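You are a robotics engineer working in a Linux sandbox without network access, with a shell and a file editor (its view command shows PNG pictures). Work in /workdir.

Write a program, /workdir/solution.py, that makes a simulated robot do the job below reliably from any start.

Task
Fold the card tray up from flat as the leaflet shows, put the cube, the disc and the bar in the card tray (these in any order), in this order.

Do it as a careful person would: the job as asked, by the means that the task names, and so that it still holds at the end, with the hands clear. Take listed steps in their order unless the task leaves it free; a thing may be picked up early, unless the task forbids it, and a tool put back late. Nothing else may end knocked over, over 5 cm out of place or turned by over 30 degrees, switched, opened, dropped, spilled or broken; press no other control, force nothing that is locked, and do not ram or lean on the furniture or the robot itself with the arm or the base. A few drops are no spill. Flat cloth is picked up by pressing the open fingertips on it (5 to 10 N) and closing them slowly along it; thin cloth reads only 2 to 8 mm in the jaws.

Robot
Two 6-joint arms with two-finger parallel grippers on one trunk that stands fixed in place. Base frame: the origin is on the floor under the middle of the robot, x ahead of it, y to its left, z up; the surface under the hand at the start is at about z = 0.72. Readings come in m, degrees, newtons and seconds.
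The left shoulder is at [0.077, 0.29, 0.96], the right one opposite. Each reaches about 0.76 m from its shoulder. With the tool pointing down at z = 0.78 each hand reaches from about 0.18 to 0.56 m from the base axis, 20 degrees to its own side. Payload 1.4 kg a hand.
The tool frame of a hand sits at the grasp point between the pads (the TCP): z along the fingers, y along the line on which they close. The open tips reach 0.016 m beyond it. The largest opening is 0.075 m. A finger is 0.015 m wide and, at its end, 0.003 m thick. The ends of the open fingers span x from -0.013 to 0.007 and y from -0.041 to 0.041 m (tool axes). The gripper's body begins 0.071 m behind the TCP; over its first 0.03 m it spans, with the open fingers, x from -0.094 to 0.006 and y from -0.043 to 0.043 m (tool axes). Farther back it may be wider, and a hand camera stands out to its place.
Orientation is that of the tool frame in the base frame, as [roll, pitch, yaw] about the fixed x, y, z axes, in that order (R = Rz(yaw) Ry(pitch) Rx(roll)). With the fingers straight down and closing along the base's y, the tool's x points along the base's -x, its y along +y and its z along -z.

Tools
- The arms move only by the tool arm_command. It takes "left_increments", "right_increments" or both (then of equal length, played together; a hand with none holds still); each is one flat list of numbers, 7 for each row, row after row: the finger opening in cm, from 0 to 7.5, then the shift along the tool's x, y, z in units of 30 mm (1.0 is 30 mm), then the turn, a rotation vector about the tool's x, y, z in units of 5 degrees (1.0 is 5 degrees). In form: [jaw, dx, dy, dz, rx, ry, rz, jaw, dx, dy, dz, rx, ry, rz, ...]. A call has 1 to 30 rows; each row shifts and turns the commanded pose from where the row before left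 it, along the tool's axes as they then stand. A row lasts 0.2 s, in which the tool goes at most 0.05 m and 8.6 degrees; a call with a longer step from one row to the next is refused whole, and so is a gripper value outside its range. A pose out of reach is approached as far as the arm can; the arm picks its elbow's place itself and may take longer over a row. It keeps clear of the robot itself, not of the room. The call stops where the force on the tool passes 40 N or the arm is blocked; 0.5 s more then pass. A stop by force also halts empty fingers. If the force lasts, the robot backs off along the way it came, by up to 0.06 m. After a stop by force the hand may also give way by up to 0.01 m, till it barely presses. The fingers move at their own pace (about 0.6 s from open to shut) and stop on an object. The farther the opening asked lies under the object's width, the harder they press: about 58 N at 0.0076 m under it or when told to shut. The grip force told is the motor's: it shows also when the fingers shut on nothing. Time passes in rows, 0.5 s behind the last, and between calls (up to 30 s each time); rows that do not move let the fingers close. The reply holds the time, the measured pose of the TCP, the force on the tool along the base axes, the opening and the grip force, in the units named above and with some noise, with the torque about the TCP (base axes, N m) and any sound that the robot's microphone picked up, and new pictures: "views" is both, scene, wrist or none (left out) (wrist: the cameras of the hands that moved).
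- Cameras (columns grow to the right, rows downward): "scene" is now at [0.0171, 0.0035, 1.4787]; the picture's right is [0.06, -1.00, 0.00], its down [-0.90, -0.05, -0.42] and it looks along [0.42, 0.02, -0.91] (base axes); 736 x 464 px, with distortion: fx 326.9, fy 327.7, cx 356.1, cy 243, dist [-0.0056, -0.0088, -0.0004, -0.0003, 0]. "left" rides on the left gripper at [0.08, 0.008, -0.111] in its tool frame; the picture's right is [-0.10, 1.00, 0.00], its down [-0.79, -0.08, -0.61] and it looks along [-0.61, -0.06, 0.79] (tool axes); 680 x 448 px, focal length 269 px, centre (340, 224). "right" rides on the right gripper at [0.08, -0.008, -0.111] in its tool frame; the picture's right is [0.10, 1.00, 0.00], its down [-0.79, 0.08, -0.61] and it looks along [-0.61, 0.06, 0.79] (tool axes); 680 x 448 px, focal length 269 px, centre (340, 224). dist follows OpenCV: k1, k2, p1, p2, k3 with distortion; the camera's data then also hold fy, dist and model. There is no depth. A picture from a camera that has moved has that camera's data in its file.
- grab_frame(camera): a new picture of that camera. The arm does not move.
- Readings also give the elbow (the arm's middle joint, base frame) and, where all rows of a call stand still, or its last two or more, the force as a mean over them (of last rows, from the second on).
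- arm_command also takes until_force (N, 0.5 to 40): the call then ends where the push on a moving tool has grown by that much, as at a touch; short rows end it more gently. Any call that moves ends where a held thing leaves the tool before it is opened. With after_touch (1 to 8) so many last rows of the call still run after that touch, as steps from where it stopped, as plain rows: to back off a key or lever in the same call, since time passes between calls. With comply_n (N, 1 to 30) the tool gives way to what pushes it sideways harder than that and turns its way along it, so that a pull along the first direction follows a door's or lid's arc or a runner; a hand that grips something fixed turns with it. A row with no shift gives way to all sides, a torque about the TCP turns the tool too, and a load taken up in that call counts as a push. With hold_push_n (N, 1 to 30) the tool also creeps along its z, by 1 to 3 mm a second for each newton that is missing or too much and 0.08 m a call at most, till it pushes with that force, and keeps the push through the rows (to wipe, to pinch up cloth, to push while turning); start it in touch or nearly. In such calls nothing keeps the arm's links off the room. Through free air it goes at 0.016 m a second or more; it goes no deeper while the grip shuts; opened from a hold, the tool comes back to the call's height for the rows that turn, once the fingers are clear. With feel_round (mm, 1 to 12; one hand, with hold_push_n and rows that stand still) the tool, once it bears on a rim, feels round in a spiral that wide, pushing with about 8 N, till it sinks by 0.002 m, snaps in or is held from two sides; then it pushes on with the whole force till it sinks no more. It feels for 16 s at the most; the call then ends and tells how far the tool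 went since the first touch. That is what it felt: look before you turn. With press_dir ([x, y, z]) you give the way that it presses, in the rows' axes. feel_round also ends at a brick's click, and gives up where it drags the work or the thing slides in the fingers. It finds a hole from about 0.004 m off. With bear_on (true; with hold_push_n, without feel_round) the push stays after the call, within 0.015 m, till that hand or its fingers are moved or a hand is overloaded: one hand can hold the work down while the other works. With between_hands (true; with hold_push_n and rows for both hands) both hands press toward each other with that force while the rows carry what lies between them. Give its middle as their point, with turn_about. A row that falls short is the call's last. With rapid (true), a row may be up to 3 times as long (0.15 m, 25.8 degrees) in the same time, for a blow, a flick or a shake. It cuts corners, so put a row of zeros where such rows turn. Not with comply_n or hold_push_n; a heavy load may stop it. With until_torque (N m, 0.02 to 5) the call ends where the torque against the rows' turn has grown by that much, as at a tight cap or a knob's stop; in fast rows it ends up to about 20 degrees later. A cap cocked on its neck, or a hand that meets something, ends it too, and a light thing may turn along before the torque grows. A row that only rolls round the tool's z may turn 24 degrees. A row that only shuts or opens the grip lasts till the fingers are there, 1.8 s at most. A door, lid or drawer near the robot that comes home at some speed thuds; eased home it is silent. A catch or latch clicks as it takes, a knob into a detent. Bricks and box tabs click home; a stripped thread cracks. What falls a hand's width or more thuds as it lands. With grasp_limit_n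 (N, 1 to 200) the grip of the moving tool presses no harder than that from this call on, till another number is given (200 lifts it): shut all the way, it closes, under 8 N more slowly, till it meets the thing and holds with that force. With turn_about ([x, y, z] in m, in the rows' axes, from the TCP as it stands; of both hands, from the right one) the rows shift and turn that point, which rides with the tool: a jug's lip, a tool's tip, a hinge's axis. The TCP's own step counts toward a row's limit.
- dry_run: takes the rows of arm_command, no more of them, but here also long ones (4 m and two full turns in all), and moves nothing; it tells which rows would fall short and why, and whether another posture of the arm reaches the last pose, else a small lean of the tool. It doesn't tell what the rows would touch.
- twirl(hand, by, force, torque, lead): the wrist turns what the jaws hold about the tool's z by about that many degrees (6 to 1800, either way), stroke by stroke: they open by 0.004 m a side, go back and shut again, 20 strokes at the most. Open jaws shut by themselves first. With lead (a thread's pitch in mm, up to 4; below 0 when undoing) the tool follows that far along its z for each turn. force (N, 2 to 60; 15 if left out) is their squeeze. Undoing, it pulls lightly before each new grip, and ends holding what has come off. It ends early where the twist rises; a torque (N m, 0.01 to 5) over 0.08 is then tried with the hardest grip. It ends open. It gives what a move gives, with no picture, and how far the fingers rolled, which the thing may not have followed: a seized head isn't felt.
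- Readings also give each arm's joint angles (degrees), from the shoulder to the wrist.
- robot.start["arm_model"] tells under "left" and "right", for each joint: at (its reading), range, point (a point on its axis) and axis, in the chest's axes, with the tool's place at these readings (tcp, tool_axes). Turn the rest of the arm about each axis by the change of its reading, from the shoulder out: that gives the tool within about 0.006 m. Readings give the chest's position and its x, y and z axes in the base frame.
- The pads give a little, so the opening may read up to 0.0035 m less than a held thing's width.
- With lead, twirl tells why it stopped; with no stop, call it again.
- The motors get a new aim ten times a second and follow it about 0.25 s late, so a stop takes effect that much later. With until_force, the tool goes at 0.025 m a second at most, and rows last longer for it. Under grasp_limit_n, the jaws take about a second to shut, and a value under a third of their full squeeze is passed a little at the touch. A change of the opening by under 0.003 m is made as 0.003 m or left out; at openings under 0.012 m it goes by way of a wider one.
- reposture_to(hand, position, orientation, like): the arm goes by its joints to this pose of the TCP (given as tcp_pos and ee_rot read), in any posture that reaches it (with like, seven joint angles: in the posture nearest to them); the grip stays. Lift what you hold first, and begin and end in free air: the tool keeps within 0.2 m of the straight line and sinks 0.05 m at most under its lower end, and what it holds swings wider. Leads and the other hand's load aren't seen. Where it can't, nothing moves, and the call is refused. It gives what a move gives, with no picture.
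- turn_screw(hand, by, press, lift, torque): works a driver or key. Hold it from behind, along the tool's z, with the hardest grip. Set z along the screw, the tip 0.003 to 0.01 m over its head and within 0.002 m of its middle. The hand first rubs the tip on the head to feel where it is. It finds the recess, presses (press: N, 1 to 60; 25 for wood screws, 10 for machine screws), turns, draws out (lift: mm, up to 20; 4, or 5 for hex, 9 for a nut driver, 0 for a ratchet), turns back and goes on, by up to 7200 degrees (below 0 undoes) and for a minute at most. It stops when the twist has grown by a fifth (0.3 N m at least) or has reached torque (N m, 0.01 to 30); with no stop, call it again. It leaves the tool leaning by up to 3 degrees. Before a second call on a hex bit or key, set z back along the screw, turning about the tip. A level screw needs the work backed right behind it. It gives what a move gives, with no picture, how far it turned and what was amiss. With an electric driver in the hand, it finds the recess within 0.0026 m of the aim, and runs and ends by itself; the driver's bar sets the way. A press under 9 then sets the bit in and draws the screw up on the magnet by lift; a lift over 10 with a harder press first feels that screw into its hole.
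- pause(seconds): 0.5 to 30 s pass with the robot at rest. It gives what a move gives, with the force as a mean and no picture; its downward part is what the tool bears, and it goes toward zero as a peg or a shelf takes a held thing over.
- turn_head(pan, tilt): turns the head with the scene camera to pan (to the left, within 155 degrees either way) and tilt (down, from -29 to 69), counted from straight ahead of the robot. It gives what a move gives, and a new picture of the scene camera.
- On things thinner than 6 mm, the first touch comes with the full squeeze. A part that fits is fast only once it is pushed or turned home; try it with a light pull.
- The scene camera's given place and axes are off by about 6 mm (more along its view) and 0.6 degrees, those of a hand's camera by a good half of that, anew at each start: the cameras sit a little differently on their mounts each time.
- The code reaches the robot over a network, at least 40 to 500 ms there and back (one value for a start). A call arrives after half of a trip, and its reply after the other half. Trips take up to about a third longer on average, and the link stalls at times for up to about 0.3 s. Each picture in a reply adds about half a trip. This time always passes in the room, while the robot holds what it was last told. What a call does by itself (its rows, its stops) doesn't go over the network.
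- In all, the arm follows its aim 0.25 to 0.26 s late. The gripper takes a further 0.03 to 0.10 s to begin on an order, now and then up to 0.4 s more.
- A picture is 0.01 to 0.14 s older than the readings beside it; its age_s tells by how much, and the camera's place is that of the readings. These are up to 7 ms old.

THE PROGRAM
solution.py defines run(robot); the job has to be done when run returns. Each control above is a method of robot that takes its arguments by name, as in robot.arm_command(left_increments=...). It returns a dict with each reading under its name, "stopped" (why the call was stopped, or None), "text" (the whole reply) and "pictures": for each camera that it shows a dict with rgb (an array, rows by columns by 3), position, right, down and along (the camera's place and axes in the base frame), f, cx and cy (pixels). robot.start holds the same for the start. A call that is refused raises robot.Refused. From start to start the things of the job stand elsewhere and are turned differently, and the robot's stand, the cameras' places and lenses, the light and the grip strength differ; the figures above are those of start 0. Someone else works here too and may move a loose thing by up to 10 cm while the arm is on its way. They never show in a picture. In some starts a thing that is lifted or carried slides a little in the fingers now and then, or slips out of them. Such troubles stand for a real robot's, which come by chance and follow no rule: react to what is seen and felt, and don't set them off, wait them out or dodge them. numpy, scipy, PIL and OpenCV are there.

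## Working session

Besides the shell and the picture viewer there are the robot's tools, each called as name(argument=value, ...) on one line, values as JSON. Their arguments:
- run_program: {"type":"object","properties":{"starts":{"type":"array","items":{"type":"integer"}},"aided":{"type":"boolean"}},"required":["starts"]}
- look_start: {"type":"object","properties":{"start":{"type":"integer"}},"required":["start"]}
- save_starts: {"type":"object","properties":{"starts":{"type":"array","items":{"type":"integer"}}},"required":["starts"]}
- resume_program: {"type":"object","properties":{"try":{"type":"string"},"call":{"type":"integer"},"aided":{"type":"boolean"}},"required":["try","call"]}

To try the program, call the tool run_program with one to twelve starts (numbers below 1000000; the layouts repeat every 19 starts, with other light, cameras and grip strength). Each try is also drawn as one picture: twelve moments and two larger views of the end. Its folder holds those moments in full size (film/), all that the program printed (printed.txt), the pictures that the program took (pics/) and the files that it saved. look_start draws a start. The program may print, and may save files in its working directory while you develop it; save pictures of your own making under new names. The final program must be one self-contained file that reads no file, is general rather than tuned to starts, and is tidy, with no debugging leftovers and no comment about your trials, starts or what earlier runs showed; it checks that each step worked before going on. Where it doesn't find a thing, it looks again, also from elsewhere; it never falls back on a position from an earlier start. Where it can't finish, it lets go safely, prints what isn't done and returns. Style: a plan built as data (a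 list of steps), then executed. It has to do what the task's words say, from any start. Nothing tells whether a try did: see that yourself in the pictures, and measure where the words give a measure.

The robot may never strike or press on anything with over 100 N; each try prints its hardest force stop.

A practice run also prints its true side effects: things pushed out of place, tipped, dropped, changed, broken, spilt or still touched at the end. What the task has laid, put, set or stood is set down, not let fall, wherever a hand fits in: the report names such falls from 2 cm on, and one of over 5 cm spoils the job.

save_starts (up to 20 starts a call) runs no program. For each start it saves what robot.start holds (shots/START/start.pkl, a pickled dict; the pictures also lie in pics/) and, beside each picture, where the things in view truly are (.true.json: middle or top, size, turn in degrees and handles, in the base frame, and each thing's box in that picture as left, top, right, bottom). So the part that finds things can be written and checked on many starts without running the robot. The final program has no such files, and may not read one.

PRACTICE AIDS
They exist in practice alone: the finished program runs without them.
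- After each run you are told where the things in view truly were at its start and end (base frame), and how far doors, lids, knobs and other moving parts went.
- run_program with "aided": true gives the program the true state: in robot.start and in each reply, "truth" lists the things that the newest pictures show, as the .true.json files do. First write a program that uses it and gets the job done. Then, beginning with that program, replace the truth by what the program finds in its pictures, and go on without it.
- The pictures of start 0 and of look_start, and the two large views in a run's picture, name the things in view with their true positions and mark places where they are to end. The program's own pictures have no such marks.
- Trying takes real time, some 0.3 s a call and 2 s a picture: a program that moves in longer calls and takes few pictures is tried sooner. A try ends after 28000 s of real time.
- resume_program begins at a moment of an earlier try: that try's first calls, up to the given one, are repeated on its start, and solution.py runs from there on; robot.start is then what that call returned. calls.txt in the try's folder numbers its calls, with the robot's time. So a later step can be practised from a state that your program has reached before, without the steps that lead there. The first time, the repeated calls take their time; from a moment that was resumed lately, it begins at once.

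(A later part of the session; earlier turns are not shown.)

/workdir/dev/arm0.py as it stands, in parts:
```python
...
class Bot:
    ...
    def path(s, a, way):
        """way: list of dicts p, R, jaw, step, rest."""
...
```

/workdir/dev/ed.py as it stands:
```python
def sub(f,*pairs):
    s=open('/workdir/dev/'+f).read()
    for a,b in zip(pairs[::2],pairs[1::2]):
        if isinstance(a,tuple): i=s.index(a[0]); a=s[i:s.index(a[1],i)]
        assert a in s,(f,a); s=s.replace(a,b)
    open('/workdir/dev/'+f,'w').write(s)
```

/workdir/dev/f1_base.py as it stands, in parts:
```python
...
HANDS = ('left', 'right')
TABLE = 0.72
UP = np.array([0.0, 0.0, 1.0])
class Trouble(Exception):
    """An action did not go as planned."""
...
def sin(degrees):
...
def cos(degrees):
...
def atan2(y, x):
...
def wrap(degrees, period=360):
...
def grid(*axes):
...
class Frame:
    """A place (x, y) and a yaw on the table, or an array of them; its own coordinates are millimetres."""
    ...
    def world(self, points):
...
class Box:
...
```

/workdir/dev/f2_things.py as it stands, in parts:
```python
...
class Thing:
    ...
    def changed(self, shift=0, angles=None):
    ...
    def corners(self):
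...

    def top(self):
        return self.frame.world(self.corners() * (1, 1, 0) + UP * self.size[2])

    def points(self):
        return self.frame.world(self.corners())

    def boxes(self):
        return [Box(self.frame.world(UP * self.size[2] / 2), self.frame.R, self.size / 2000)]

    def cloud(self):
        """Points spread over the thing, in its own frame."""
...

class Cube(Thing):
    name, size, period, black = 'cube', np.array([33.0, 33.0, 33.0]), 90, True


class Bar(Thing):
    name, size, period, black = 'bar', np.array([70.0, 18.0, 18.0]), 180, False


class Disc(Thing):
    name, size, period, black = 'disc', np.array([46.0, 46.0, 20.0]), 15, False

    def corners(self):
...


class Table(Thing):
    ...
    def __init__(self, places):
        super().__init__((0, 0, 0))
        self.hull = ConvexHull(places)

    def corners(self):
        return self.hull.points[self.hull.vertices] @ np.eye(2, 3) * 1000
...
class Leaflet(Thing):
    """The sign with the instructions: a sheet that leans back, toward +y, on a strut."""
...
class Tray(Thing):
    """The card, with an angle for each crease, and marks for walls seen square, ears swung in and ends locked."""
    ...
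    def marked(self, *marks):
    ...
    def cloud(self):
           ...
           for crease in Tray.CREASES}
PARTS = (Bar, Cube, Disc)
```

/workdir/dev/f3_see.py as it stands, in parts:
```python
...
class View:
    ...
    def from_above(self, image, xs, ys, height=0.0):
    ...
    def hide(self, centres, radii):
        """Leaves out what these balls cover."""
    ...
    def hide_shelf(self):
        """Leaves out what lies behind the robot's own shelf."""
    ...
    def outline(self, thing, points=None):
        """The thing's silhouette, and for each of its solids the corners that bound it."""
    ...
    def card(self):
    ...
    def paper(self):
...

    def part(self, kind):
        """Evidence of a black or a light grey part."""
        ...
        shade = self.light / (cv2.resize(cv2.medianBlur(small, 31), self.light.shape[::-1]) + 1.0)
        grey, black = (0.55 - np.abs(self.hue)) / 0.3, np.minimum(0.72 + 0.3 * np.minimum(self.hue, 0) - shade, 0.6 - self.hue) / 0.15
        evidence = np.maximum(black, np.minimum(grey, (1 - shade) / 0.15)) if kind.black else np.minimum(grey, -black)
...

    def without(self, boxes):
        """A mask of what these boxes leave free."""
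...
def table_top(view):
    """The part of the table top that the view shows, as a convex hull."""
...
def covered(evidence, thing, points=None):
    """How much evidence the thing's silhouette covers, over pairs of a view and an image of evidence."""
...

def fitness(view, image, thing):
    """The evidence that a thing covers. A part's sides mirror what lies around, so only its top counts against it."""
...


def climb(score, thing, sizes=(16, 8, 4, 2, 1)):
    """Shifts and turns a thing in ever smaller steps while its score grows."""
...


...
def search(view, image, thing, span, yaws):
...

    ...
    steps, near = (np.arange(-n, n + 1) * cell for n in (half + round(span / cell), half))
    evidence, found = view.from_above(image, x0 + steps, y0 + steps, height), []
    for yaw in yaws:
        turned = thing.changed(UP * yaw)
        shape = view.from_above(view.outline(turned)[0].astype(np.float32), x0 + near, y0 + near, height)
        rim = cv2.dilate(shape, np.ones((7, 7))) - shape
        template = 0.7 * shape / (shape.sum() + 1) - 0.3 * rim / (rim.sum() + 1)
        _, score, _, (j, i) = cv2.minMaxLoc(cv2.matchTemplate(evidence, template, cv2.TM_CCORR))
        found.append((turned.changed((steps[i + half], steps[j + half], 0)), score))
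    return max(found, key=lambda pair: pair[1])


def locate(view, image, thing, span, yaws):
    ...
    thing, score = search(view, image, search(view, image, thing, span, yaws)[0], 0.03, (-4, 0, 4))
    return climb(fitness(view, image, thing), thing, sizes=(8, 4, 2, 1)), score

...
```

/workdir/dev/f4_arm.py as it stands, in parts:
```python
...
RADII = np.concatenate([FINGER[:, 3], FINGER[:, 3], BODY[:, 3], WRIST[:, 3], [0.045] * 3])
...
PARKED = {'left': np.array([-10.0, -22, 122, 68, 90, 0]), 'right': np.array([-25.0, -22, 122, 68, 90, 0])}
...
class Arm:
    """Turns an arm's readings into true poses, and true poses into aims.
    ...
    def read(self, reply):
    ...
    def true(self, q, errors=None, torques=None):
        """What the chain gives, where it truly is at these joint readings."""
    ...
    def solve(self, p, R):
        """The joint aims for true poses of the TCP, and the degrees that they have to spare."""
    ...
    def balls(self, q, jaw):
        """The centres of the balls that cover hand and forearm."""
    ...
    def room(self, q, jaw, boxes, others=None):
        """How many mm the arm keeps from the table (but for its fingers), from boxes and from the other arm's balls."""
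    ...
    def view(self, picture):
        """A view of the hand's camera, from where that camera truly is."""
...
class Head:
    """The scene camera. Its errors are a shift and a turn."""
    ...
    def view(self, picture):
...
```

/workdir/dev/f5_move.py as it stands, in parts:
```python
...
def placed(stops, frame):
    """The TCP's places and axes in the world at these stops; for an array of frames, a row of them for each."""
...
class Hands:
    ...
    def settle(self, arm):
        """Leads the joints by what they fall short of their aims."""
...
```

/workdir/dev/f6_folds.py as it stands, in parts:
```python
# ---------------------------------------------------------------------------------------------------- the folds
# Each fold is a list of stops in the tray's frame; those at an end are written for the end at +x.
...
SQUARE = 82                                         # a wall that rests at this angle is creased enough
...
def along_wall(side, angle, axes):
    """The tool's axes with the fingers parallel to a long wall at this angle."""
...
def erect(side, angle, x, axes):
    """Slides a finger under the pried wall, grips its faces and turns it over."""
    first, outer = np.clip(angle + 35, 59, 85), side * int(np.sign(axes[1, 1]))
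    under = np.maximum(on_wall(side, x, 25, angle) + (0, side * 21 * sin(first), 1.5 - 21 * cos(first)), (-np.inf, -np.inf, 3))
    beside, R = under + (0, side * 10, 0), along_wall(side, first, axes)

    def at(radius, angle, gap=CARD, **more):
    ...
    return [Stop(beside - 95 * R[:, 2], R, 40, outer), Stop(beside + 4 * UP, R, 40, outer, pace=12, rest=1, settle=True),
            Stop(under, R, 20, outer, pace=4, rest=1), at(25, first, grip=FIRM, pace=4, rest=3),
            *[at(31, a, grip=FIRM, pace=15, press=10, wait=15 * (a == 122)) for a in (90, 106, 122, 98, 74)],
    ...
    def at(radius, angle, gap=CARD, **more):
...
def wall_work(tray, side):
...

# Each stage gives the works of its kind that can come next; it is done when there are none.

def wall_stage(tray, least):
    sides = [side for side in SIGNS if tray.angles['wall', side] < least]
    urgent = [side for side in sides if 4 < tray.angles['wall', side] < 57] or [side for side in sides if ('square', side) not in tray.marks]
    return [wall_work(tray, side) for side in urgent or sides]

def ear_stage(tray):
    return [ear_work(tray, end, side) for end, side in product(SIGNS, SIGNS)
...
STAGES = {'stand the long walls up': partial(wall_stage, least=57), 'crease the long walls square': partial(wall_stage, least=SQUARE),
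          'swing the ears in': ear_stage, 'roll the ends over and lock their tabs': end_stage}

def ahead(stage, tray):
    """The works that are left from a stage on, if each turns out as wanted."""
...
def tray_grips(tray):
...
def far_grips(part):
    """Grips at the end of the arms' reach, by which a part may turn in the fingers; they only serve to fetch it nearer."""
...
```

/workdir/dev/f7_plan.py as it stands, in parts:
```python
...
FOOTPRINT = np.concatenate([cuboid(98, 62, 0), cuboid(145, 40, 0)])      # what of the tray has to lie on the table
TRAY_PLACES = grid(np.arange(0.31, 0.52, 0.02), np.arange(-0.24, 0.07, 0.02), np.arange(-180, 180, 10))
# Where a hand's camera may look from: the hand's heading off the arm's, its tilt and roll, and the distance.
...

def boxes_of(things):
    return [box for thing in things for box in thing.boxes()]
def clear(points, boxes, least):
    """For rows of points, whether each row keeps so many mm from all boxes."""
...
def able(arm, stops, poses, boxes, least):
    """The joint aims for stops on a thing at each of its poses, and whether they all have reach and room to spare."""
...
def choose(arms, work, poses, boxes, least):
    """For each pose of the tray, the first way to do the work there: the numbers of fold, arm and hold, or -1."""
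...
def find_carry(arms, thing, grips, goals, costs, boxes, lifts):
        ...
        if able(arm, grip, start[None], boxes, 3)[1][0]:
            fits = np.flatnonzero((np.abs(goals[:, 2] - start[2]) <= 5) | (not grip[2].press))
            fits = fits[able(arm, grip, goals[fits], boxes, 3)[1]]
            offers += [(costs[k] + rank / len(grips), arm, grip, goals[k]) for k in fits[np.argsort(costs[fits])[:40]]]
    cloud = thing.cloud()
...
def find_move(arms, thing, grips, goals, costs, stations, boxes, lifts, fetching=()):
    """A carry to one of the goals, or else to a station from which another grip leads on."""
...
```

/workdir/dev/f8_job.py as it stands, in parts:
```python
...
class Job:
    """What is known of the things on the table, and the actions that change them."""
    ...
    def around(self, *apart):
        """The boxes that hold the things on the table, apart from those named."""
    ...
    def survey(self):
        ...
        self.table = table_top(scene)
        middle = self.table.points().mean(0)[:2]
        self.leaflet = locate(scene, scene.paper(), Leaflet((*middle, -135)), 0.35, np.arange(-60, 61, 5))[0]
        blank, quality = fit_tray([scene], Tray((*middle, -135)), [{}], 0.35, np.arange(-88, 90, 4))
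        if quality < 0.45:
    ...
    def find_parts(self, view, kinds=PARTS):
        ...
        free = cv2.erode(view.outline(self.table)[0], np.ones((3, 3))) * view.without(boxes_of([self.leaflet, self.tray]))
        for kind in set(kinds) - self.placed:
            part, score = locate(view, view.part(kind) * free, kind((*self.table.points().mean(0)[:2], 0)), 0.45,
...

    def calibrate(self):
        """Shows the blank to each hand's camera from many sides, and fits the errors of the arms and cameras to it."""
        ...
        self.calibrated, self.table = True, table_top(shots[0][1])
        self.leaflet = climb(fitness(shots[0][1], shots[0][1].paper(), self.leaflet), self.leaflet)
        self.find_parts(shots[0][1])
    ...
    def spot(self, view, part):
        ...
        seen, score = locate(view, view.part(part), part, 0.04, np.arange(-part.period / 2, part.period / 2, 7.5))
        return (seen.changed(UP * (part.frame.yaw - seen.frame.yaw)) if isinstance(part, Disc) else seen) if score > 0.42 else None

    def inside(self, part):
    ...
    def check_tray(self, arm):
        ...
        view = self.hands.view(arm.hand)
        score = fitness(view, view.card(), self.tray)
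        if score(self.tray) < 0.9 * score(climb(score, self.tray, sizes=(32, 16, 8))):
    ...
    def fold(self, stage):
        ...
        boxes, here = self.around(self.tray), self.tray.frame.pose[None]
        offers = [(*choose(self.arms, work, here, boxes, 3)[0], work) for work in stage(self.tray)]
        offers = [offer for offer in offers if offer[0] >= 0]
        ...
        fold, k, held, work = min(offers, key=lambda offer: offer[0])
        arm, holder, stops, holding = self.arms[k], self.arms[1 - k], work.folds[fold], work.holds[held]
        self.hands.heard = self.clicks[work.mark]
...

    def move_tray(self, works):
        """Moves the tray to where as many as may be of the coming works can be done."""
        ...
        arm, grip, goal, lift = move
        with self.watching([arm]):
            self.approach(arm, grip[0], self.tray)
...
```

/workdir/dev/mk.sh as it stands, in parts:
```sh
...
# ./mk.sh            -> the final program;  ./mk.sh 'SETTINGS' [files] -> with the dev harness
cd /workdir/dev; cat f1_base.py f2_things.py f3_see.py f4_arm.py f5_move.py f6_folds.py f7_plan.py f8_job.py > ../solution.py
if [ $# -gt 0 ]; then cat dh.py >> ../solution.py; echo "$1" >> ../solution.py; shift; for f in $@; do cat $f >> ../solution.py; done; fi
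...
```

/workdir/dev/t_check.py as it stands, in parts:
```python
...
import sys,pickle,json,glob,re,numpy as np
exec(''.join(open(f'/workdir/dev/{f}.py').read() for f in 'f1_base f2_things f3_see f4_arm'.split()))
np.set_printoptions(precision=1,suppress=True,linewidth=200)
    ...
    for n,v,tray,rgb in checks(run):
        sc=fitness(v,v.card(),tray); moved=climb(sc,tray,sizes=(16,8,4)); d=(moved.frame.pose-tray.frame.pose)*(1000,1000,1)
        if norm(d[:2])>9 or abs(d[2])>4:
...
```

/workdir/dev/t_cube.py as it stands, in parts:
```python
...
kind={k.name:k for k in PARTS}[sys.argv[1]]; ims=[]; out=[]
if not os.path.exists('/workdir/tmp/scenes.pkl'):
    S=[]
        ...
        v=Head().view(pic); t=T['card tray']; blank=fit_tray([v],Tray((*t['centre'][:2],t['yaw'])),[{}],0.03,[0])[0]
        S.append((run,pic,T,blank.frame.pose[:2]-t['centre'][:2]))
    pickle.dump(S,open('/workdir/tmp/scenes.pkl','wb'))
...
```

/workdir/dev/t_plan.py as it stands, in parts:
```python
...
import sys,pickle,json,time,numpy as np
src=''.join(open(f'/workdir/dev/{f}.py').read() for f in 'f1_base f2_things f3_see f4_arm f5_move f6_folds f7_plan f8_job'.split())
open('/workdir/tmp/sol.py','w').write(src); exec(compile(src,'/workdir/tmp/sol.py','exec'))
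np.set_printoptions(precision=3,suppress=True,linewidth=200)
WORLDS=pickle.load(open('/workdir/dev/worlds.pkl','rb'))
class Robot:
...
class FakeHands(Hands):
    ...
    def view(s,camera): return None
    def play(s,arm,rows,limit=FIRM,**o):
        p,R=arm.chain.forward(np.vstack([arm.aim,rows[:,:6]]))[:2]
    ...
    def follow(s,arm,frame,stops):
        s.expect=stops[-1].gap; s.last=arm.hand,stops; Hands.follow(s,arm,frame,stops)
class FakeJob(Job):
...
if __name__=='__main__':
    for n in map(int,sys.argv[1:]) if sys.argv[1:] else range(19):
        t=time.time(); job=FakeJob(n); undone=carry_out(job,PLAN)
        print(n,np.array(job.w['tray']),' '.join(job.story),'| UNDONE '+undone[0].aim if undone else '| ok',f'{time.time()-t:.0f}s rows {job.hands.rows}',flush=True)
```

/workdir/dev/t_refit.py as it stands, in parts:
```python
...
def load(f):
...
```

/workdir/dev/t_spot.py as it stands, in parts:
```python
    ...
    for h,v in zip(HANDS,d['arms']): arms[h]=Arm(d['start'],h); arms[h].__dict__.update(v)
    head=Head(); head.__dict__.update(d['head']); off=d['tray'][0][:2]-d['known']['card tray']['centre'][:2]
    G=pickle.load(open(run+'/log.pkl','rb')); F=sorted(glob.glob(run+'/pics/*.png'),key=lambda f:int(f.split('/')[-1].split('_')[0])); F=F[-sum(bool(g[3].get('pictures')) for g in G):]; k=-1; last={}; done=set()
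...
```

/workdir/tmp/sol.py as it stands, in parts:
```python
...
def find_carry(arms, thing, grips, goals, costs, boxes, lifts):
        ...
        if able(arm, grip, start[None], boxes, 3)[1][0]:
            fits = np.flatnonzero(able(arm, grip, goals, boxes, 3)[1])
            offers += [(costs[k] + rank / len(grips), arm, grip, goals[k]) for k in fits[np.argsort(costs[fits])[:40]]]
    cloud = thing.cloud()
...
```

```bash
cd /workdir/dev; python - <<'E'
from ed import sub
sub('f2_things.py',
("    def top(self):", "    def points(self):"), "",
"    def boxes(self):\n        return [Box(self.frame.world(UP * self.size[2] / 2)", '''    def face(self):
        """The points of what shows the thing's own colour."""
        return self.points()

    def boxes(self):\n        return [Box(self.frame.world(UP * self.size[2] / 2)''',
"class Cube(Thing):", '''class Part(Thing):
    """A metal part. Its sides mirror what lies around, so only its top has a colour of its own."""

    def face(self):
        return self.frame.world(self.corners() * (1, 1, 0) + UP * self.size[2])


class Cube(Part):''', "class Bar(Thing)", "class Bar(Part)", "class Disc(Thing)", "class Disc(Part)",
"PARTS = (Bar, Cube, Disc)", "PARTS = (Bar, Disc, Cube)")
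sub('f3_see.py',
("def fitness(view, image, thing):", "def climb("), '''def fitness(view, image):
    """Scores things by the evidence that they cover. Only their faces count against them."""
    fitting, against = [(view, np.maximum(image, 0) / 2)], [(view, np.minimum(image, 0) + np.maximum(image, 0) / 2)]
    return lambda thing: covered(fitting, thing) + covered(against, thing, thing.face())


''',
"""        shape = view.from_above(view.outline(turned)[0].astype(np.float32), x0 + near, y0 + near, height)
        rim = cv2.dilate(shape, np.ones((7, 7))) - shape
        template = 0.7 * shape / (shape.sum() + 1)""", """        shape, face = (view.from_above(view.outline(turned, points)[0].astype(np.float32), x0 + near, y0 + near, height)
                       for points in (turned.points(), turned.face()))
        rim = cv2.dilate(shape, np.ones((7, 7))) - shape
        template = 0.7 * face / (face.sum() + 1)""",
"fitness(view, image, thing), thing", "fitness(view, image), thing")
sub('f8_job.py', "fitness(shots[0][1], shots[0][1].paper(), self.leaflet)", "fitness(shots[0][1], shots[0][1].paper())", "fitness(view, view.card(), self.tray)", "fitness(view, view.card())",
("        for kind in set(kinds) - self.placed:", "    def calibrate("), '''        for kind in [kind for kind in kinds if kind not in self.placed]:
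            part, score = locate(view, view.part(kind) * free, kind((*self.table.points().mean(0)[:2], 0)), 0.45,
                                 np.arange(0, kind.period, 15))
            if score > 0.42:
                self.parts[kind], free = part, free * view.without(part.boxes())

''')
E
sed -i 's/fitness(v,v.card(),tray)/fitness(v,v.card())/' t_check.py
cat > t_find.py <<'E'
"""dev: whole-table search for the parts in the first scene picture; also the best score where the part is masked out"""
import sys,pickle,numpy as np
exec(''.join(open(f'/workdir/dev/{f}.py').read() for f in 'f1_base f2_things f3_see f4_arm f5_move f6_folds f7_plan f8_job'.split()))
for run,pic,T,off in pickle.load(open('/workdir/tmp/scenes.pkl','rb')):
    v=Head().view(pic); v.hide_shelf(); job=Job.__new__(Job); job.parts={}; job.placed=set(); job.table=table_top(v); m=job.table.points().mean(0)[:2]; t=T['card tray']
    job.leaflet=locate(v,v.paper(),Leaflet((*m,-135)),0.35,np.arange(-60,61,5))[0]; job.tray=Tray((*t['centre'][:2]+off,t['yaw']))
    scores=[]; _l=locate
    def locate(*a): r=_l(*a); scores.append(r[1]); return r
    job.find_parts(v); s=run[8:11]+':'+run.split('start')[1]; true={k:k((*T[k.name]['centre'][:2]+off,T[k.name]['yaw']+90*(k is Bar))) for k in PARTS if k.name in T}
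    for k,sc in zip(PARTS,scores):
        s+=f'  {k.name} {sc:.2f} '+(','.join(f'{e:.0f}' for e in [*(job.parts[k].frame.origin-true[k].frame.origin)[:2]*1000,wrap(job.parts[k].frame.yaw-true[k].frame.yaw,k.period)]) if k in job.parts and k in true else '-')
    scores.clear(); o=v.open
    for k in true:
        v.open=o*v.without([replace(b,half=b.half+.005) for b in true[k].boxes()]); job.find_parts(v,[k])
    print(s,' false',np.round(scores,2)); locate=_l
E
python t_find.py; python t_spot.py hand ../runs/077_start2 ../runs/077_start3 | cut -c12- | paste - - 
```

```text
056:0  bar 0.81 0,2,2  disc 0.79 0,1,-2  cube 0.77 -51,-660,22  false [0.74 0.69 0.77]
056:1  bar 0.87 -1,-2,-1  disc 0.85 -2,-3,-2  cube 0.80 -174,-557,14  false [0.76 0.51 0.8 ]
056:2  bar 0.76 -4,-4,0  disc 0.77 -3,-3,-7  cube 0.73 -150,-566,1  false [0.69 0.48 0.73]
056:3  bar 0.86 -0,-3,-1  disc 0.82 -6,-2,3  cube 0.78 -8,-6,14  false [0.71 0.67 0.75]
056:4  bar 0.84 -0,1,-1  disc 0.85 -2,-0,-6  cube 0.82 -7,-0,-3  false [0.66 0.64 0.75]
056:5  bar 0.84 2,-1,-1  disc 0.86 0,-1,6  cube 0.77 -5,-4,1  false [0.69 0.58 0.66]
056:6  bar 0.83 -1,4,2  disc 0.81 0,3,-7  cube 0.75 -155,-690,-9  false [0.75 0.67 0.75]
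056:7  bar 0.83 -5,-2,0  disc 0.81 -4,-3,-4  cube 0.78 -10,-6,5  false [0.75 0.58 0.73]
056:8  bar 0.86 -3,-4,0  disc 0.83 -2,-2,-6  cube 0.83 -7,-2,-2  false [0.55 0.49 0.72]
056:9  bar 0.83 -4,2,2  disc 0.86 -3,-2,-3  cube 0.80 -161,-507,19  false [0.7  0.65 0.8 ]
077:1  bar 0.87 -1,-2,-0  disc 0.84 -2,-3,-4  cube 0.74 -249,-567,9  false [0.69 0.57 0.74]
077:2  bar 0.79 -2,-4,-2  disc 0.78 -3,-3,-1  cube 0.72 -154,-599,-24  false [0.73 0.67 0.72]
077:3  bar 0.86 0,-4,-3  disc 0.82 -5,-2,-0  cube 0.77 -9,-5,-6  false [0.43 0.37 0.61]
077:4  bar 0.85 -1,-0,1  disc 0.85 -2,-1,1  cube 0.78 -216,-692,-10  false [0.72 0.65 0.78]
484 left bar [66. 10. 73.] err [ 6.  -2.7] 0 score 0.89	488 left bar [ 39. -12.  73.] err [13.1 -0.5] 0 score 0.74
492 left cube [53. 10. 74.] err [-0.9  0.9] -1 score 0.90	510 left cube [39. -7. 74.] err [0. 0.] -1 score 0.82
514 left disc [71.  4. 73.] err [ 3.5 -1.5] 7 score 0.89	518 left disc [ 55. -14.  73.] err [ 3.2 -1.4] 1 score 0.91
522 right disc [ 55. -14.  73.] err [-3.2 -0.5] -8 score 0.74	526 right bar [ 39. -12.  73.] err [ 4.5 -0.4] 0 score 0.83
526 right disc [ 40. -17.  73.] err [ 3.8 -1.1] -6 score 0.83	483 left bar [54. 10. 73.] err [ 2.4 -2.2] 0 score 0.95
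487 left bar [ 37. -13.  73.] err [ 1.  -0.4] 0 score 0.93	491 right cube [64.  4. 74.] err [-9.2  0.2] 0 score 0.89
495 right bar [ 37. -13.  73.] err [0. 0.] 0 score 0.85	495 right cube [39. -7. 74.] err [-4.3  2.1] 0 score 0.86
499 right disc [69. -9. 73.] err [-5.  -2.5] -1 score 0.85	506 right disc [66. -2. 73.] err [-5.8 -0.6] -5 score 0.85
515 right disc [69. -1. 73.] err [-8.5 -1.3] 5 score 0.86	524 right disc [71. -0. 73.] err [-8.8 -0.7] 1 score 0.80
```

```bash
cd /workdir/dev; python - <<'E'
from ed import sub
sub('t_cube.py', "        S.append((run,pic,T,", "        st=pickle.load(open(f'../shots/0/start.pkl','rb')); pic['balls']=[]\n        for h in HANDS: a=Arm(st,h); pic['balls'].append(a.balls(PARKED[h],75))\n        S.append((run,pic,T,")
sub('t_find.py', "v.hide_shelf();", "v.hide_shelf(); [v.hide(b,RADII+.003) for b in pic['balls']];",
"scores.clear(); o=v.open", "scores.clear(); o=v.open; im=pic['rgb'][...,::-1].copy(); im[o==0]//=3",
"job.find_parts(v,[k])", "job.parts={}; job.find_parts(v,[k])\n        for p in job.parts.values(): cv2.drawContours(im,cv2.findContours(v.outline(p)[0],0,1)[0],-1,{Bar:(0,255,0),Disc:(0,255,255),Cube:(0,0,255)}[k],1)\n    cv2.drawContours(im,cv2.findContours(v.outline(job.table)[0],0,1)[0],-1,(255,255,255),1); ims.append(cv2.convertScaleAbs(im[130:370,180:600],alpha=1.5))",
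"for run,pic", "ims=[]\nfor run,pic")
open('t_find.py','a').write("cv2.imwrite('/workdir/tmp/a.png',np.vstack([np.hstack(ims[i:i+3]) for i in (0,3,6)]))\n")
E
rm ../tmp/scenes.pkl; python t_cube.py cube >/dev/null; python t_find.py
```

```text
056:0  bar 0.80 0,1,2  disc 0.78 -0,1,-7  cube 0.60 -2,-2,-5  false [0.68 0.69 0.63]
056:1  bar 0.86 -2,-2,2  disc 0.85 -3,-3,-3  cube 0.72 -5,-1,3  false [0.68 0.64 0.51]
056:2  bar 0.75 -2,-2,0  disc 0.77 -3,-3,-6  cube 0.72 -151,-562,-10  false [0.49 0.39 0.72]
056:3  bar 0.86 -0,-3,-1  disc 0.82 -6,-2,3  cube 0.78 -8,-6,14  false [0.77 0.64 0.55]
056:4  bar 0.83 -1,1,1  disc 0.84 -3,1,-5  cube 0.80 -7,-1,-7  false [0.63 0.49 0.55]
056:5  bar 0.84 3,-0,-1  disc 0.86 0,-1,7  cube 0.77 -5,-4,1  false [0.59 0.57 0.54]
056:6  bar 0.84 -2,5,4  disc 0.82 -1,3,-7  cube 0.69 -160,-677,-31  false [0.69 0.65 0.69]
056:7  bar 0.83 -5,-3,0  disc 0.81 -4,-2,1  cube 0.76 -9,-5,8  false [0.68 0.58 0.7 ]
056:8  bar 0.84 -4,-4,-2  disc 0.83 -3,-3,-4  cube 0.85 -7,-3,4  false [0.51 0.44 0.63]
056:9  bar 0.84 -4,-0,-2  disc 0.88 -4,-2,7  cube 0.76 -159,-501,-4  false [0.69 0.65 0.76]
077:1  bar 0.87 -1,-2,-0  disc 0.83 -2,-3,-3  cube 0.71 -4,-3,3  false [0.41 0.37 0.41]
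077:2  bar 0.77 -2,-4,-0  disc 0.78 -3,-3,-1  cube 0.61 -5,-6,-3  false [0.55 0.39 0.39]
077:3  bar 0.86 0,-4,-3  disc 0.82 -5,-2,-0  cube 0.77 -9,-5,-6  false [0.43 0.37 0.3 ]
077:4  bar 0.39 -  disc 0.84 -2,-0,-6  cube 0.40 -  false [0.39 0.34 0.4 ]
```

View /workdir/tmp/a.png

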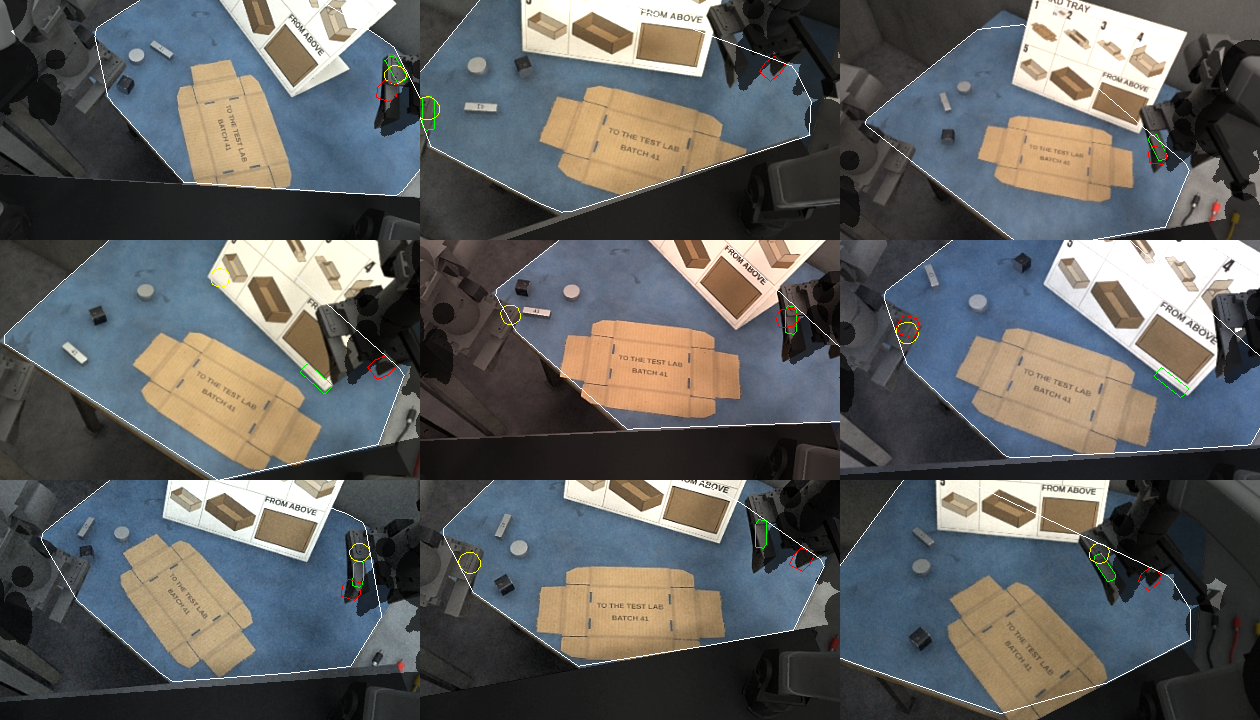

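```bash
cd /workdir/dev; python - <<'E'
from ed import sub
sub('f3_see.py',
"    def part(self, kind):", '''    def grey(self):
        return np.clip((0.55 - np.abs(self.hue)) / 0.3, -1, 1).astype(np.float32)

    def part(self, kind):''',
"grey, black = (0.55 - np.abs(self.hue)) / 0.3,", "grey, black = self.grey(),",
"    evidence, found = view.from_above(image, x0 + steps, y0 + steps, height), []",
"    inner, outer = (view.from_above(i, x0 + steps, y0 + steps, height) for i in (image, view.grey() if isinstance(thing, Part) else image))\n    found = []",
("        template = 0.7 * face", "        found.append("), """        scores = (0.55 * cv2.matchTemplate(inner, face / (face.sum() + 1), cv2.TM_CCORR)
                  - 0.45 * cv2.matchTemplate(outer, rim / (rim.sum() + 1), cv2.TM_CCORR))
        _, score, _, (j, i) = cv2.minMaxLoc(scores)
""")
sub('f8_job.py', "if score > 0.42:", "if score > 0.55:", "if score > 0.42 else", "if score > 0.5 else")
sub('t_find.py', "for i in (0,3,6)", "for i in (len(ims)-3,)")
E
python t_find.py; python t_spot.py hand ../runs/077_start2 ../runs/077_start3 | awk '{printf "%s %s  ", $4, $NF}'; python t_find.py >/dev/null
```

```text
056:0  bar 0.81 0,1,2  disc 0.81 -0,1,-2  cube 0.67 -2,-2,-5  false [0.4  0.45 0.49]
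056:1  bar 0.86 -1,-2,-1  disc 0.86 -3,-3,-3  cube 0.76 -5,-1,3  false [0.45 0.45 0.58]
056:2  bar 0.77 -1,-3,0  disc 0.80 -3,-4,2  cube 0.70 -5,-5,-6  false [0.45 0.45 0.66]
056:3  bar 0.86 1,-3,1  disc 0.84 -5,-3,-5  cube 0.81 -7,-3,9  false [0.53 0.45 0.45]
056:4  bar 0.80 -1,1,-1  disc 0.86 -0,1,1  cube 0.81 -9,-2,12  false [0.43 0.47 0.45]
056:5  bar 0.84 3,-0,-1  disc 0.87 0,-1,7  cube 0.83 -5,-4,1  false [0.46 0.45 0.45]
056:6  bar 0.84 -2,5,4  disc 0.84 -1,3,-7  cube 0.63 -163,-675,-30  false [0.48 0.46 0.63]
056:7  bar 0.85 -5,-3,0  disc 0.84 -4,-2,1  cube 0.81 -9,-6,3  false [0.47 0.45 0.65]
056:8  bar 0.85 -4,-4,-2  disc 0.86 -3,-3,-4  cube 0.88 -6,-3,-1  false [0.45 0.45 0.57]
056:9  bar 0.85 -4,0,-2  disc 0.89 -4,-2,7  cube 0.79 -6,-3,-3  false [0.55 0.5  0.66]
077:1  bar 0.87 -1,-2,-1  disc 0.86 -2,-3,-3  cube 0.75 -4,-2,6  false [0.43 0.45 0.45]
077:2  bar 0.77 -2,-3,2  disc 0.81 -2,-3,-4  cube 0.69 -4,-4,15  false [0.44 0.45 0.45]
077:3  bar 0.86 0,-4,-3  disc 0.84 -5,-2,-0  cube 0.80 -9,-5,-6  false [0.46 0.45 0.45]
077:4  bar 0.41 -  disc 0.86 -1,0,-0  cube 0.50 -  false [0.41 0.45 0.5 ]
bar 0.89  bar 0.79  cube 0.91  cube 0.83  disc 0.91  disc 0.92  disc 0.76  bar 0.80  disc 0.86  bar 0.94  bar 0.92  cube 0.91  bar 0.83  cube 0.87  disc 0.88  disc 0.87  disc 0.88  disc 0.80  
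```

View /workdir/tmp/a.png

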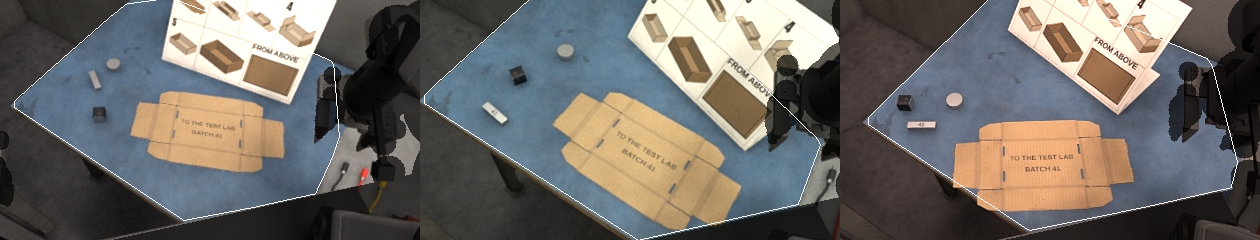

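```bash
cd /workdir/dev; python - <<'E'
from ed import sub
sub('f2_things.py', "        self.hull = ConvexHull(places)\n", "        self.hull = ConvexHull(places)\n        self.middle, self.span = (self.hull.min_bound + self.hull.max_bound) / 2, (self.hull.max_bound - self.hull.min_bound).max() / 2\n")
sub('f8_job.py', "        middle = self.table.points().mean(0)[:2]\n        self.leaflet = locate(scene, scene.paper(), Leaflet((*middle, -135))", "        self.leaflet = locate(scene, scene.paper(), Leaflet((*self.table.middle, -135))",
"Tray((*middle, -135))", "Tray((*self.table.middle, -135))",
"kind((*self.table.points().mean(0)[:2], 0)), 0.45,\n                                 np.arange(0, kind.period, 15))", "kind((*self.table.middle, 0)), self.table.span, np.arange(0, kind.period, 15))",
"middle = self.table.points().mean(0)\n", "middle = np.r_[self.table.middle, TABLE]\n", "if score > 0.5 else", "if score > 0.55 else")
sub('t_plan.py', "    def play(s,arm,rows,limit=FIRM,**o):", "    def settle(s,arm): pass\n    def play(s,arm,rows,limit=FIRM,**o):",
"        s.expect=stops[-1].gap; s.last", "        s.expect=next((p.gap for p in stops if p.grip and p.gap),0); s.last",
"for n in map(int,sys.argv[1:]) if sys.argv[1:] else range(19):", "for n in map(int,sys.argv[1:]) if sys.argv[1:] else range(19):\n        if WORLDS[n].get('bad'): continue")
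import pickle,numpy as np
W=pickle.load(open('worlds.pkl','rb'))
for n,(x,y,yaw) in {12:(.58,-.42,-137),14:(.6,-.38,-138),17:(.65,-.34,-124)}.items():
    W[n]['leaflet']=np.array([x+.067*np.sin(np.radians(yaw)),y-.067*np.cos(np.radians(yaw)),yaw])
W[18]['leaflet']=np.array([.66,-.2,-140]); W[11]['leaflet']=np.array([.5,-.22,-135]); W[13]['leaflet']=np.array([.56,-.26,-140])
pickle.dump(W,open('worlds.pkl','wb'))
E
python t_find.py | tail -1; (timeout 560 python t_plan.py 1 8 12 16 17 18 5 7 9 > ../tmp/p1.txt 2>&1 &) ; timeout 560 python t_plan.py 0 2 3 4 6 10 11 13 14 15 > ../tmp/p2.txt 2>&1; cat ../tmp/p1.txt ../tmp/p2.txt | uniq -c | cut -c5-420
```

```text
077:4  bar 0.84 -1,-0,-1  disc 0.85 -2,0,-1  cube 0.83 -6,-0,5  false [0.41 0.5  0.49]
 21 stand the long walls up: there is no room to go on
  1 1 [   0.28    -0.202 -126.   ] r:w+13 r:w+26 [r 0.33,-0.20,-130] | UNDONE stand the long walls up 43s rows 268
  1 8 [   0.332   -0.21  -168.   ] r:w+13 r:w+26 r:w+72 r:w-13 r:w-26 r:w-72 r:w+87 r:w-87 [r 0.43,-0.24,-120] r:e++90 r:e+-90 [r 0.37,-0.20,100] r:e--90 r:e-+90 r:o+31 l:o+90 r:o-31 r:o-90 r:part0 r:part1 r:part2 r:part3 | ok 18s rows 2758
  8 put the bar in the tray: the bar cannot be reached
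  1 12 [   0.323   -0.147 -164.   ] r:w+13 r:w+26 r:w+72 r:w-13 r:w-26 r:w-72 r:w+87 r:w-87 [r 0.35,-0.12,-100] r:e++90 l:e-+90 r:e+-90 [r 0.41,-0.04,-100] l:e--90 r:o+31 r:o+90 l:o-31 l:o-90 | UNDONE put the bar in the tray 25s rows 2489
  8 put the bar in the tray: the bar cannot be reached
  1 16 [   0.448   -0.158 -158.   ] r:w+13 r:w+26 r:w+72 r:w-13 r:w-26 r:w-72 r:w+87 r:w-87 [r 0.35,-0.12,-100] r:e++90 l:e-+90 r:e+-90 [r 0.37,-0.14,100] r:e--90 r:o-31 r:o-90 r:o+31 l:o+90 | UNDONE put the bar in the tray 23s rows 2497
  1 17 [   0.318   -0.131 -165.   ] r:w+13 r:w+26 r:w+72 r:w-13 r:w-26 r:w-72 r:w+87 r:w-87 [r 0.39,-0.20,-110] r:e++90 r:e+-90 l:e--90 [r 0.37,-0.22,100] r:e-+90 r:o+31 l:o+90 r:o-31 r:o-90 l:part0 r:part1 r:part2 r:part3 | ok 18s rows 2691
  1 18 [   0.455   -0.091 -166.   ] r:w+13 r:w+26 r:w+72 r:w-13 r:w-26 r:w-72 r:w-87 r:w+87 [r 0.45,-0.00,-90] r:e++90 l:e-+90 r:e+-90 l:e--90 r:o+31 r:o+90 l:o-31 l:o-90 l:part0 l:part1 l:part1 l:part2 l:part2 r:part3 | ok 17s rows 2984
  1 5 [   0.341   -0.108 -114.   ] r:w+13 r:w+26 r:w+72 r:w-13 r:w-26 [r 0.39,-0.14,-120] r:w-72 r:w+87 r:w-87 r:e++90 l:e--90 [r 0.37,-0.04,-90] l:e-+90 r:e+-90 r:o+31 r:o+90 l:o-31 l:o-90 l:part1 l:part2 r:part3 | ok 20s rows 2847
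  1 7 [   0.305   -0.135 -102.   ] r:w+13 r:w+26 r:w+72 [r 0.39,-0.14,-120] r:w-13 r:w-26 r:w-72 r:w+87 r:w-87 r:e++90 l:e--90 [r 0.35,-0.12,-90] l:e-+90 r:e+-90 r:o+31 r:o+90 r:o-31 l:o-90 l:part1 l:part2 l:part3 | ok 21s rows 2797
  1 9 [  0.442  -0.201 -99.   ] r:w+13 r:w+26 [r 0.39,-0.22,-100] [r 0.35,-0.24,-100] [r 0.31,-0.24,-100] [r 0.35,-0.24,-100] [r 0.31,-0.24,-100] [r 0.35,-0.24,-100] [r 0.31,-0.24,-100] [r 0.35,-0.24,-100] [r 0.31,-0.24,-100] [r 0.35,-0.24,-100] [r 0.31,-0.24,-100] [r 0.35,-0.24,-100] [r 0.31,-0.24,-100] [r 0.35,-0.24,-100] [r 0.31,-0.24,-100] [r 0.35,-0.24,-100] [r 0.31,-0.24,-100] [r 0.35,-0.24,-100] [r 0.31,-0
  1 0 [   0.326   -0.109 -165.   ] r:w+13 r:w+26 r:w+72 r:w-13 r:w-26 r:w-72 r:w+87 r:w-87 [r 0.35,-0.12,-100] r:e++90 l:e-+90 r:e+-90 [r 0.33,-0.10,90] r:e--90 r:o-31 r:o-90 r:o+31 l:o+90 l:part1 l:part2 l:part3 | ok 20s rows 2811
  1 2 [   0.429   -0.195 -111.   ] r:w+13 r:w+26 [r 0.45,-0.16,-110] [r 0.49,-0.16,-110] [r 0.45,-0.16,-110] [r 0.49,-0.16,-110] [r 0.45,-0.16,-110] [r 0.49,-0.16,-110] [r 0.45,-0.16,-110] [r 0.49,-0.16,-110] [r 0.45,-0.16,-110] [r 0.49,-0.16,-110] [r 0.45,-0.16,-110] [r 0.49,-0.16,-110] [r 0.45,-0.16,-110] [r 0.49,-0.16,-110] [r 0.45,-0.16,-110] [r 0.49,-0.16,-110] [r 0.45,-0.16,-110] [r 0.49,-0.16,-110] [r 0.45
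  1 3 [   0.375   -0.205 -137.   ] r:w+13 r:w+26 [r 0.37,-0.14,-140] r:w+72 r:w-13 r:w-26 r:w-72 r:w+87 r:w-87 l:e--90 [r 0.37,-0.14,-100] r:e++90 r:e+-90 [r 0.45,-0.10,130] r:e-+90 r:o+31 l:o+90 r:o-31 [r 0.45,-0.06,90] r:o-90 l:part1 r:part1 r:part2 l:part3 | ok 29s rows 3032
  1 4 [   0.345   -0.142 -100.   ] r:w+13 r:w+26 [r 0.35,-0.10,-100] [r 0.33,-0.14,-100] [r 0.35,-0.10,-100] [r 0.33,-0.14,-100] [r 0.35,-0.10,-100] [r 0.33,-0.14,-100] [r 0.35,-0.10,-100] [r 0.33,-0.14,-100] [r 0.35,-0.10,-100] [r 0.33,-0.14,-100] [r 0.35,-0.10,-100] [r 0.33,-0.14,-100] [r 0.35,-0.10,-100] [r 0.33,-0.14,-100] [r 0.35,-0.10,-100] [r 0.33,-0.14,-100] [r 0.35,-0.10,-100] [r 0.33,-0.14,-100] [r 0.35
  1 6 [   0.404   -0.052 -149.   ] r:w+13 r:w+26 r:w+72 r:w-13 r:w-26 r:w-72 r:w+87 r:w-87 l:e--90 [r 0.37,-0.04,-90] r:e++90 l:e-+90 r:e+-90 r:o+31 r:o+90 l:o-31 l:o-90 l:part1 l:part2 l:part3 | ok 16s rows 2767
  1 10 [   0.384   -0.102 -132.   ] r:w+13 r:w+26 r:w+72 r:w-13 r:w-26 r:w-72 r:w+87 r:w-87 l:e--90 [r 0.39,-0.12,-100] r:e++90 r:e+-90 [r 0.37,-0.20,100] r:e-+90 r:o+31 l:o+90 r:o-31 r:o-90 l:part1 l:part1 r:part2 r:part3 | ok 21s rows 2879
  1 11 [   0.292   -0.041 -131.   ] r:w+13 r:w+26 r:w+72 r:w-13 r:w-26 [r 0.39,-0.14,-130] r:w-72 r:w+87 r:w-87 r:e++90 l:e--90 [r 0.37,-0.04,-90] l:e-+90 r:e+-90 r:o+31 r:o+90 l:o-31 l:o-90 l:part1 l:part1 l:part2 l:part3 | ok 17s rows 2925
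  1 13 [   0.358   -0.118 -133.   ] r:w+13 r:w+26 r:w+72 r:w-13 r:w-26 r:w-72 r:w+87 r:w-87 l:e--90 [r 0.35,-0.12,-90] r:e++90 l:e-+90 r:e+-90 r:o+31 r:o+90 r:o-31 l:o-90 l:part1 l:part2 l:part3 | ok 14s rows 2675
  1 14 [   0.396   -0.134 -122.   ] r:w+13 r:w+26 r:w+72 r:w-13 r:w-26 r:w-72 r:w+87 r:w-87 r:e++90 l:e--90 [r 0.39,-0.18,-110] r:e+-90 [r 0.35,-0.18,90] r:e-+90 r:o-31 r:o-90 r:o+31 l:o+90 r:part1 l:part1 r:part2 r:part3 | ok 20s rows 2909
  1 15 [   0.374   -0.175 -129.   ] r:w+13 r:w+26 r:w+72 r:w-13 r:w-26 r:w-72 r:w+87 r:w-87 r:e++90 l:e--90 [r 0.37,-0.18,-110] r:e+-90 [r 0.37,-0.20,100] r:e-+90 r:o+31 l:o+90 r:o-31 r:o-90 r:part1 l:part1 r:part2 r:part3 | ok 22s rows 2849
```

```bash
cd /workdir/dev; python - <<'E'
from ed import sub
sub('f7_plan.py',
"            fits = np.flatnonzero((np.abs(goals[:, 2] - start[2]) <= 5) | (not grip[2].press))\n            fits = fits[able(arm, grip, goals[fits], boxes, 3)[1]]\n", "            fits = np.flatnonzero(able(arm, grip, goals, boxes, 3)[1])\n",
"TRAY_PLACES = grid(np.arange(0.31, 0.52, 0.02), np.arange(-0.24, 0.07, 0.02), np.arange(-180, 180, 10))", "TRAY_AREA = np.arange(0.29, 0.52, 0.02), np.arange(-0.24, 0.07, 0.02)    # where the two hands can work on it")
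sub('f6_folds.py',
("    urgent = [side for side in sides", "def ear_stage"), '''    sides.sort(key=lambda side: (not 4 < tray.angles['wall', side] < 57, ('square', side) in tray.marks))
    return [wall_work(tray, side) for side in sides]


''',
("def ahead(stage, tray):", "# ------"), '''def ahead(stage, tray, work):
    """This work and those that would follow it from its stage on, if each turns out as wanted."""
    stages = list(STAGES.values())
    while work:
        yield work
        tray = tray.changed(0, work.outcomes[0])
        tray = tray.marked(work.mark) if min(work.outcomes[0].values()) > SQUARE else tray
        work = next((work for later in stages[stages.index(stage):] for work in later(tray)), None)


''',
"# Each stage gives the works of its kind that can come next; it is done when there are none.", "# Each stage gives the works of its kind that can come next, the most urgent first; it is done when there are none.")
sub('f8_job.py',
("        offers = [(*choose(", "        arm, holder, stops, holding"), '''        for work in stage(self.tray):
            fold, k, held = choose(self.arms, work, here, boxes, 3)[0]
            if fold >= 0:
                break
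        else:
            return self.move_tray(stage)
''',
("    def move_tray(self, works):", "        with self.watching([arm]):"), '''    def plan_tray(self, works):
        """A move of the tray to where as many as may be of these works can be done in turn, or None."""
        boxes, grips = self.around(self.tray), tray_grips(self.tray)
        places = grid(*TRAY_AREA, [self.tray.frame.yaw] if grips[0][2].press else np.arange(-180, 180, 10))
        frames, prospects = Frame(places), []
        stations = places[(self.table.inside(frames.world(FOOTPRINT)).min(1) > 0) & clear(frames.world(self.tray.cloud()), boxes, 15)]
        goals, costs = stations, np.zeros(len(stations))
        for work in works:
            choice = choose(self.arms, work, goals, boxes, 10)[:, 0]
            if not np.any(choice >= 0):
                break
            goals, costs = goals[choice >= 0], (costs + choice / len(work.folds))[choice >= 0]
            prospects.append((goals, costs))
        return first(find_move(self.arms, self.tray, grips, goals, costs, stations, boxes, (40, 75)) for goals, costs in prospects[::-1])

    def move_tray(self, stage):
        move = first(self.plan_tray(ahead(stage, self.tray, work)) for work in stage(self.tray))
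        if not move:
            raise Trouble('there is no room to go on')
        arm, grip, goal, lift = move
''')
sub('f7_plan.py', "def boxes_of(things):", "def first(findings):\n    return next(filter(None, findings), None)\n\n\ndef boxes_of(things):")
sub('f6_folds.py', "first, outer = np.clip(angle + 35", "scoop, outer = np.clip(angle + 35", "sin(first), 1.5 - 21 * cos(first))", "sin(scoop), 1.5 - 21 * cos(scoop))", "along_wall(side, first, axes)", "along_wall(side, scoop, axes)", "at(25, first, grip", "at(25, scoop, grip")
E
cat > ../tmp/q3.py <<'E'
import sys; sys.argv=sys.argv[:1]; sys.path.insert(0,'/workdir/dev')
from t_plan import *
for n in (12,16,8,17):
    job=FakeJob(n); job.survey(); part=job.parts[Bar]; print(n,part.frame.pose)
    boxes=job.around(part,job.tray)
    for arm in job.arms:
        best=[]
        for g in far_grips(part):
            q,sp=arm.solve(*placed(g,part.frame)); room=arm.room(q,np.array([s.gap for s in g]),boxes)
            h=atan2(g[0].R[1,2],g[0].R[0,2]); best.append((min(sp.min(),room.min()),round(h),round(90+np.degrees(np.arcsin(g[0].R[2,2]))),sp.round(1),room.round(1)))
        for b in sorted(best,key=lambda b:-b[0])[:2]: print('  ',arm.hand,b[1:])
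E
python ../tmp/q3.py; (timeout 500 python t_plan.py 1 9 > ../tmp/p1.txt 2>&1 &) ; timeout 500 python t_plan.py 2 4 > ../tmp/p2.txt 2>&1; sleep 5; cat ../tmp/p1.txt ../tmp/p2.txt | uniq -c | cut -c5-330
```

```text
12 [  0.735  -0.018 -59.   ]
   right (50, 55, array([-43.2, -43.6, -43.6]), array([66.6,  9.7,  9.7]))
   right (50, 51, array([-54.9, -54.4, -54.4]), array([57.2, 16.4, 16.4]))
   left (30, 55, array([-13.9, -15.1, -15.1]), array([36.8, -3.5, -3.5]))
   left (40, 55, array([-14. , -15.2, -15.2]), array([41.4,  8.1,  8.1]))
16 [ 0.707  0.012 88.   ]
   right (-50, 55, array([-0.2, -1.3, -1.3]), array([71.9,  7. ,  7. ]))
   right (-40, 55, array([ -9.3, -10.1, -10.1]), array([71.4,  7.7,  7.7]))
   left (-130, 55, array([2.6, 1.7, 1.7]), array([54.2,  6.8,  6.8]))
   left (-130, 51, array([-9.1, -9.2, -9.2]), array([54.1, 14.2, 14.2]))
8 [  0.725  -0.117 199.   ]
   right (150, 51, array([14.8, 15. , 15. ]), array([71.2, 13.6, 13.6]))
   right (160, 51, array([24.1, 24. , 24. ]), array([66. , 13.6, 13.6]))
   left (130, 55, array([-56.9, -58.1, -58.1]), array([57.7, 11.3, -3.6]))
   left (140, 55, array([-60.8, -61.9, -61.9]), array([46.4, 11.4, -3.5]))
17 [  0.715   0.043 -47.   ]
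   right (50, 55, array([-37.3, -38.1, -38.1]), array([64.9,  9.6,  9.6]))
   right (50, 51, array([-49.6, -49.4, -49.4]), array([73.2, 16.4, 16.4]))
   left (30, 51, array([15.1, 14.8, 14.8]), array([78.6, 13.6, 13.6]))
   left (20, 51, array([14.5, 14.2, 14.2]), array([78.6, 13.6, 13.6]))
  7 crease the long walls square: there is no room to go on
  1 1 [   0.28    -0.202 -126.   ] r:w+13 r:w+26 r:w-13 r:w-26 [r 0.35,-0.20,-126] r:w-72 [r 0.37,-0.10,-90] [l 0.33,-0.10,-70] l:w+72 l:w-87 | UNDONE crease the long walls square 20s rows 918
  1 9 [  0.442  -0.201 -99.   ] r:w+13 r:w+26 r:w-13 r:w-26 r:w-72 [r 0.39,-0.16,-150] r:w+72 r:w+87 r:w-87 l:e--90 [r 0.41,-0.18,-110] r:e++90 r:e+-90 [r 0.33,-0.20,90] r:e-+90 r:o+31 l:o+90 r:o-31 r:o-90 r:part1 r:part2 r:part3 | ok 22s rows 2878
  1 2 [   0.429   -0.195 -111.   ] r:w+13 r:w+26 r:w-13 r:w-26 r:w-72 [r 0.39,-0.16,-150] r:w+72 r:w+87 r:w-87 l:e--90 [r 0.35,-0.12,-90] r:e++90 r:e+-90 l:e-+90 r:o+31 r:o+90 r:o-31 l:o-90 l:part1 l:part1 l:part2 l:part3 | ok 28s rows 2751
  1 4 [   0.345   -0.142 -100.   ] r:w+13 r:w+26 r:w-13 r:w-26 [r 0.41,-0.14,-100] r:w-72 [r 0.35,-0.14,-140] r:w+72 r:w+87 r:w-87 l:e--90 [r 0.35,-0.12,-90] r:e++90 r:e+-90 l:e-+90 r:o+31 r:o+90 r:o-31 l:o-90 l:part1 l:part2 l:part3 | ok 21s rows 2815
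```

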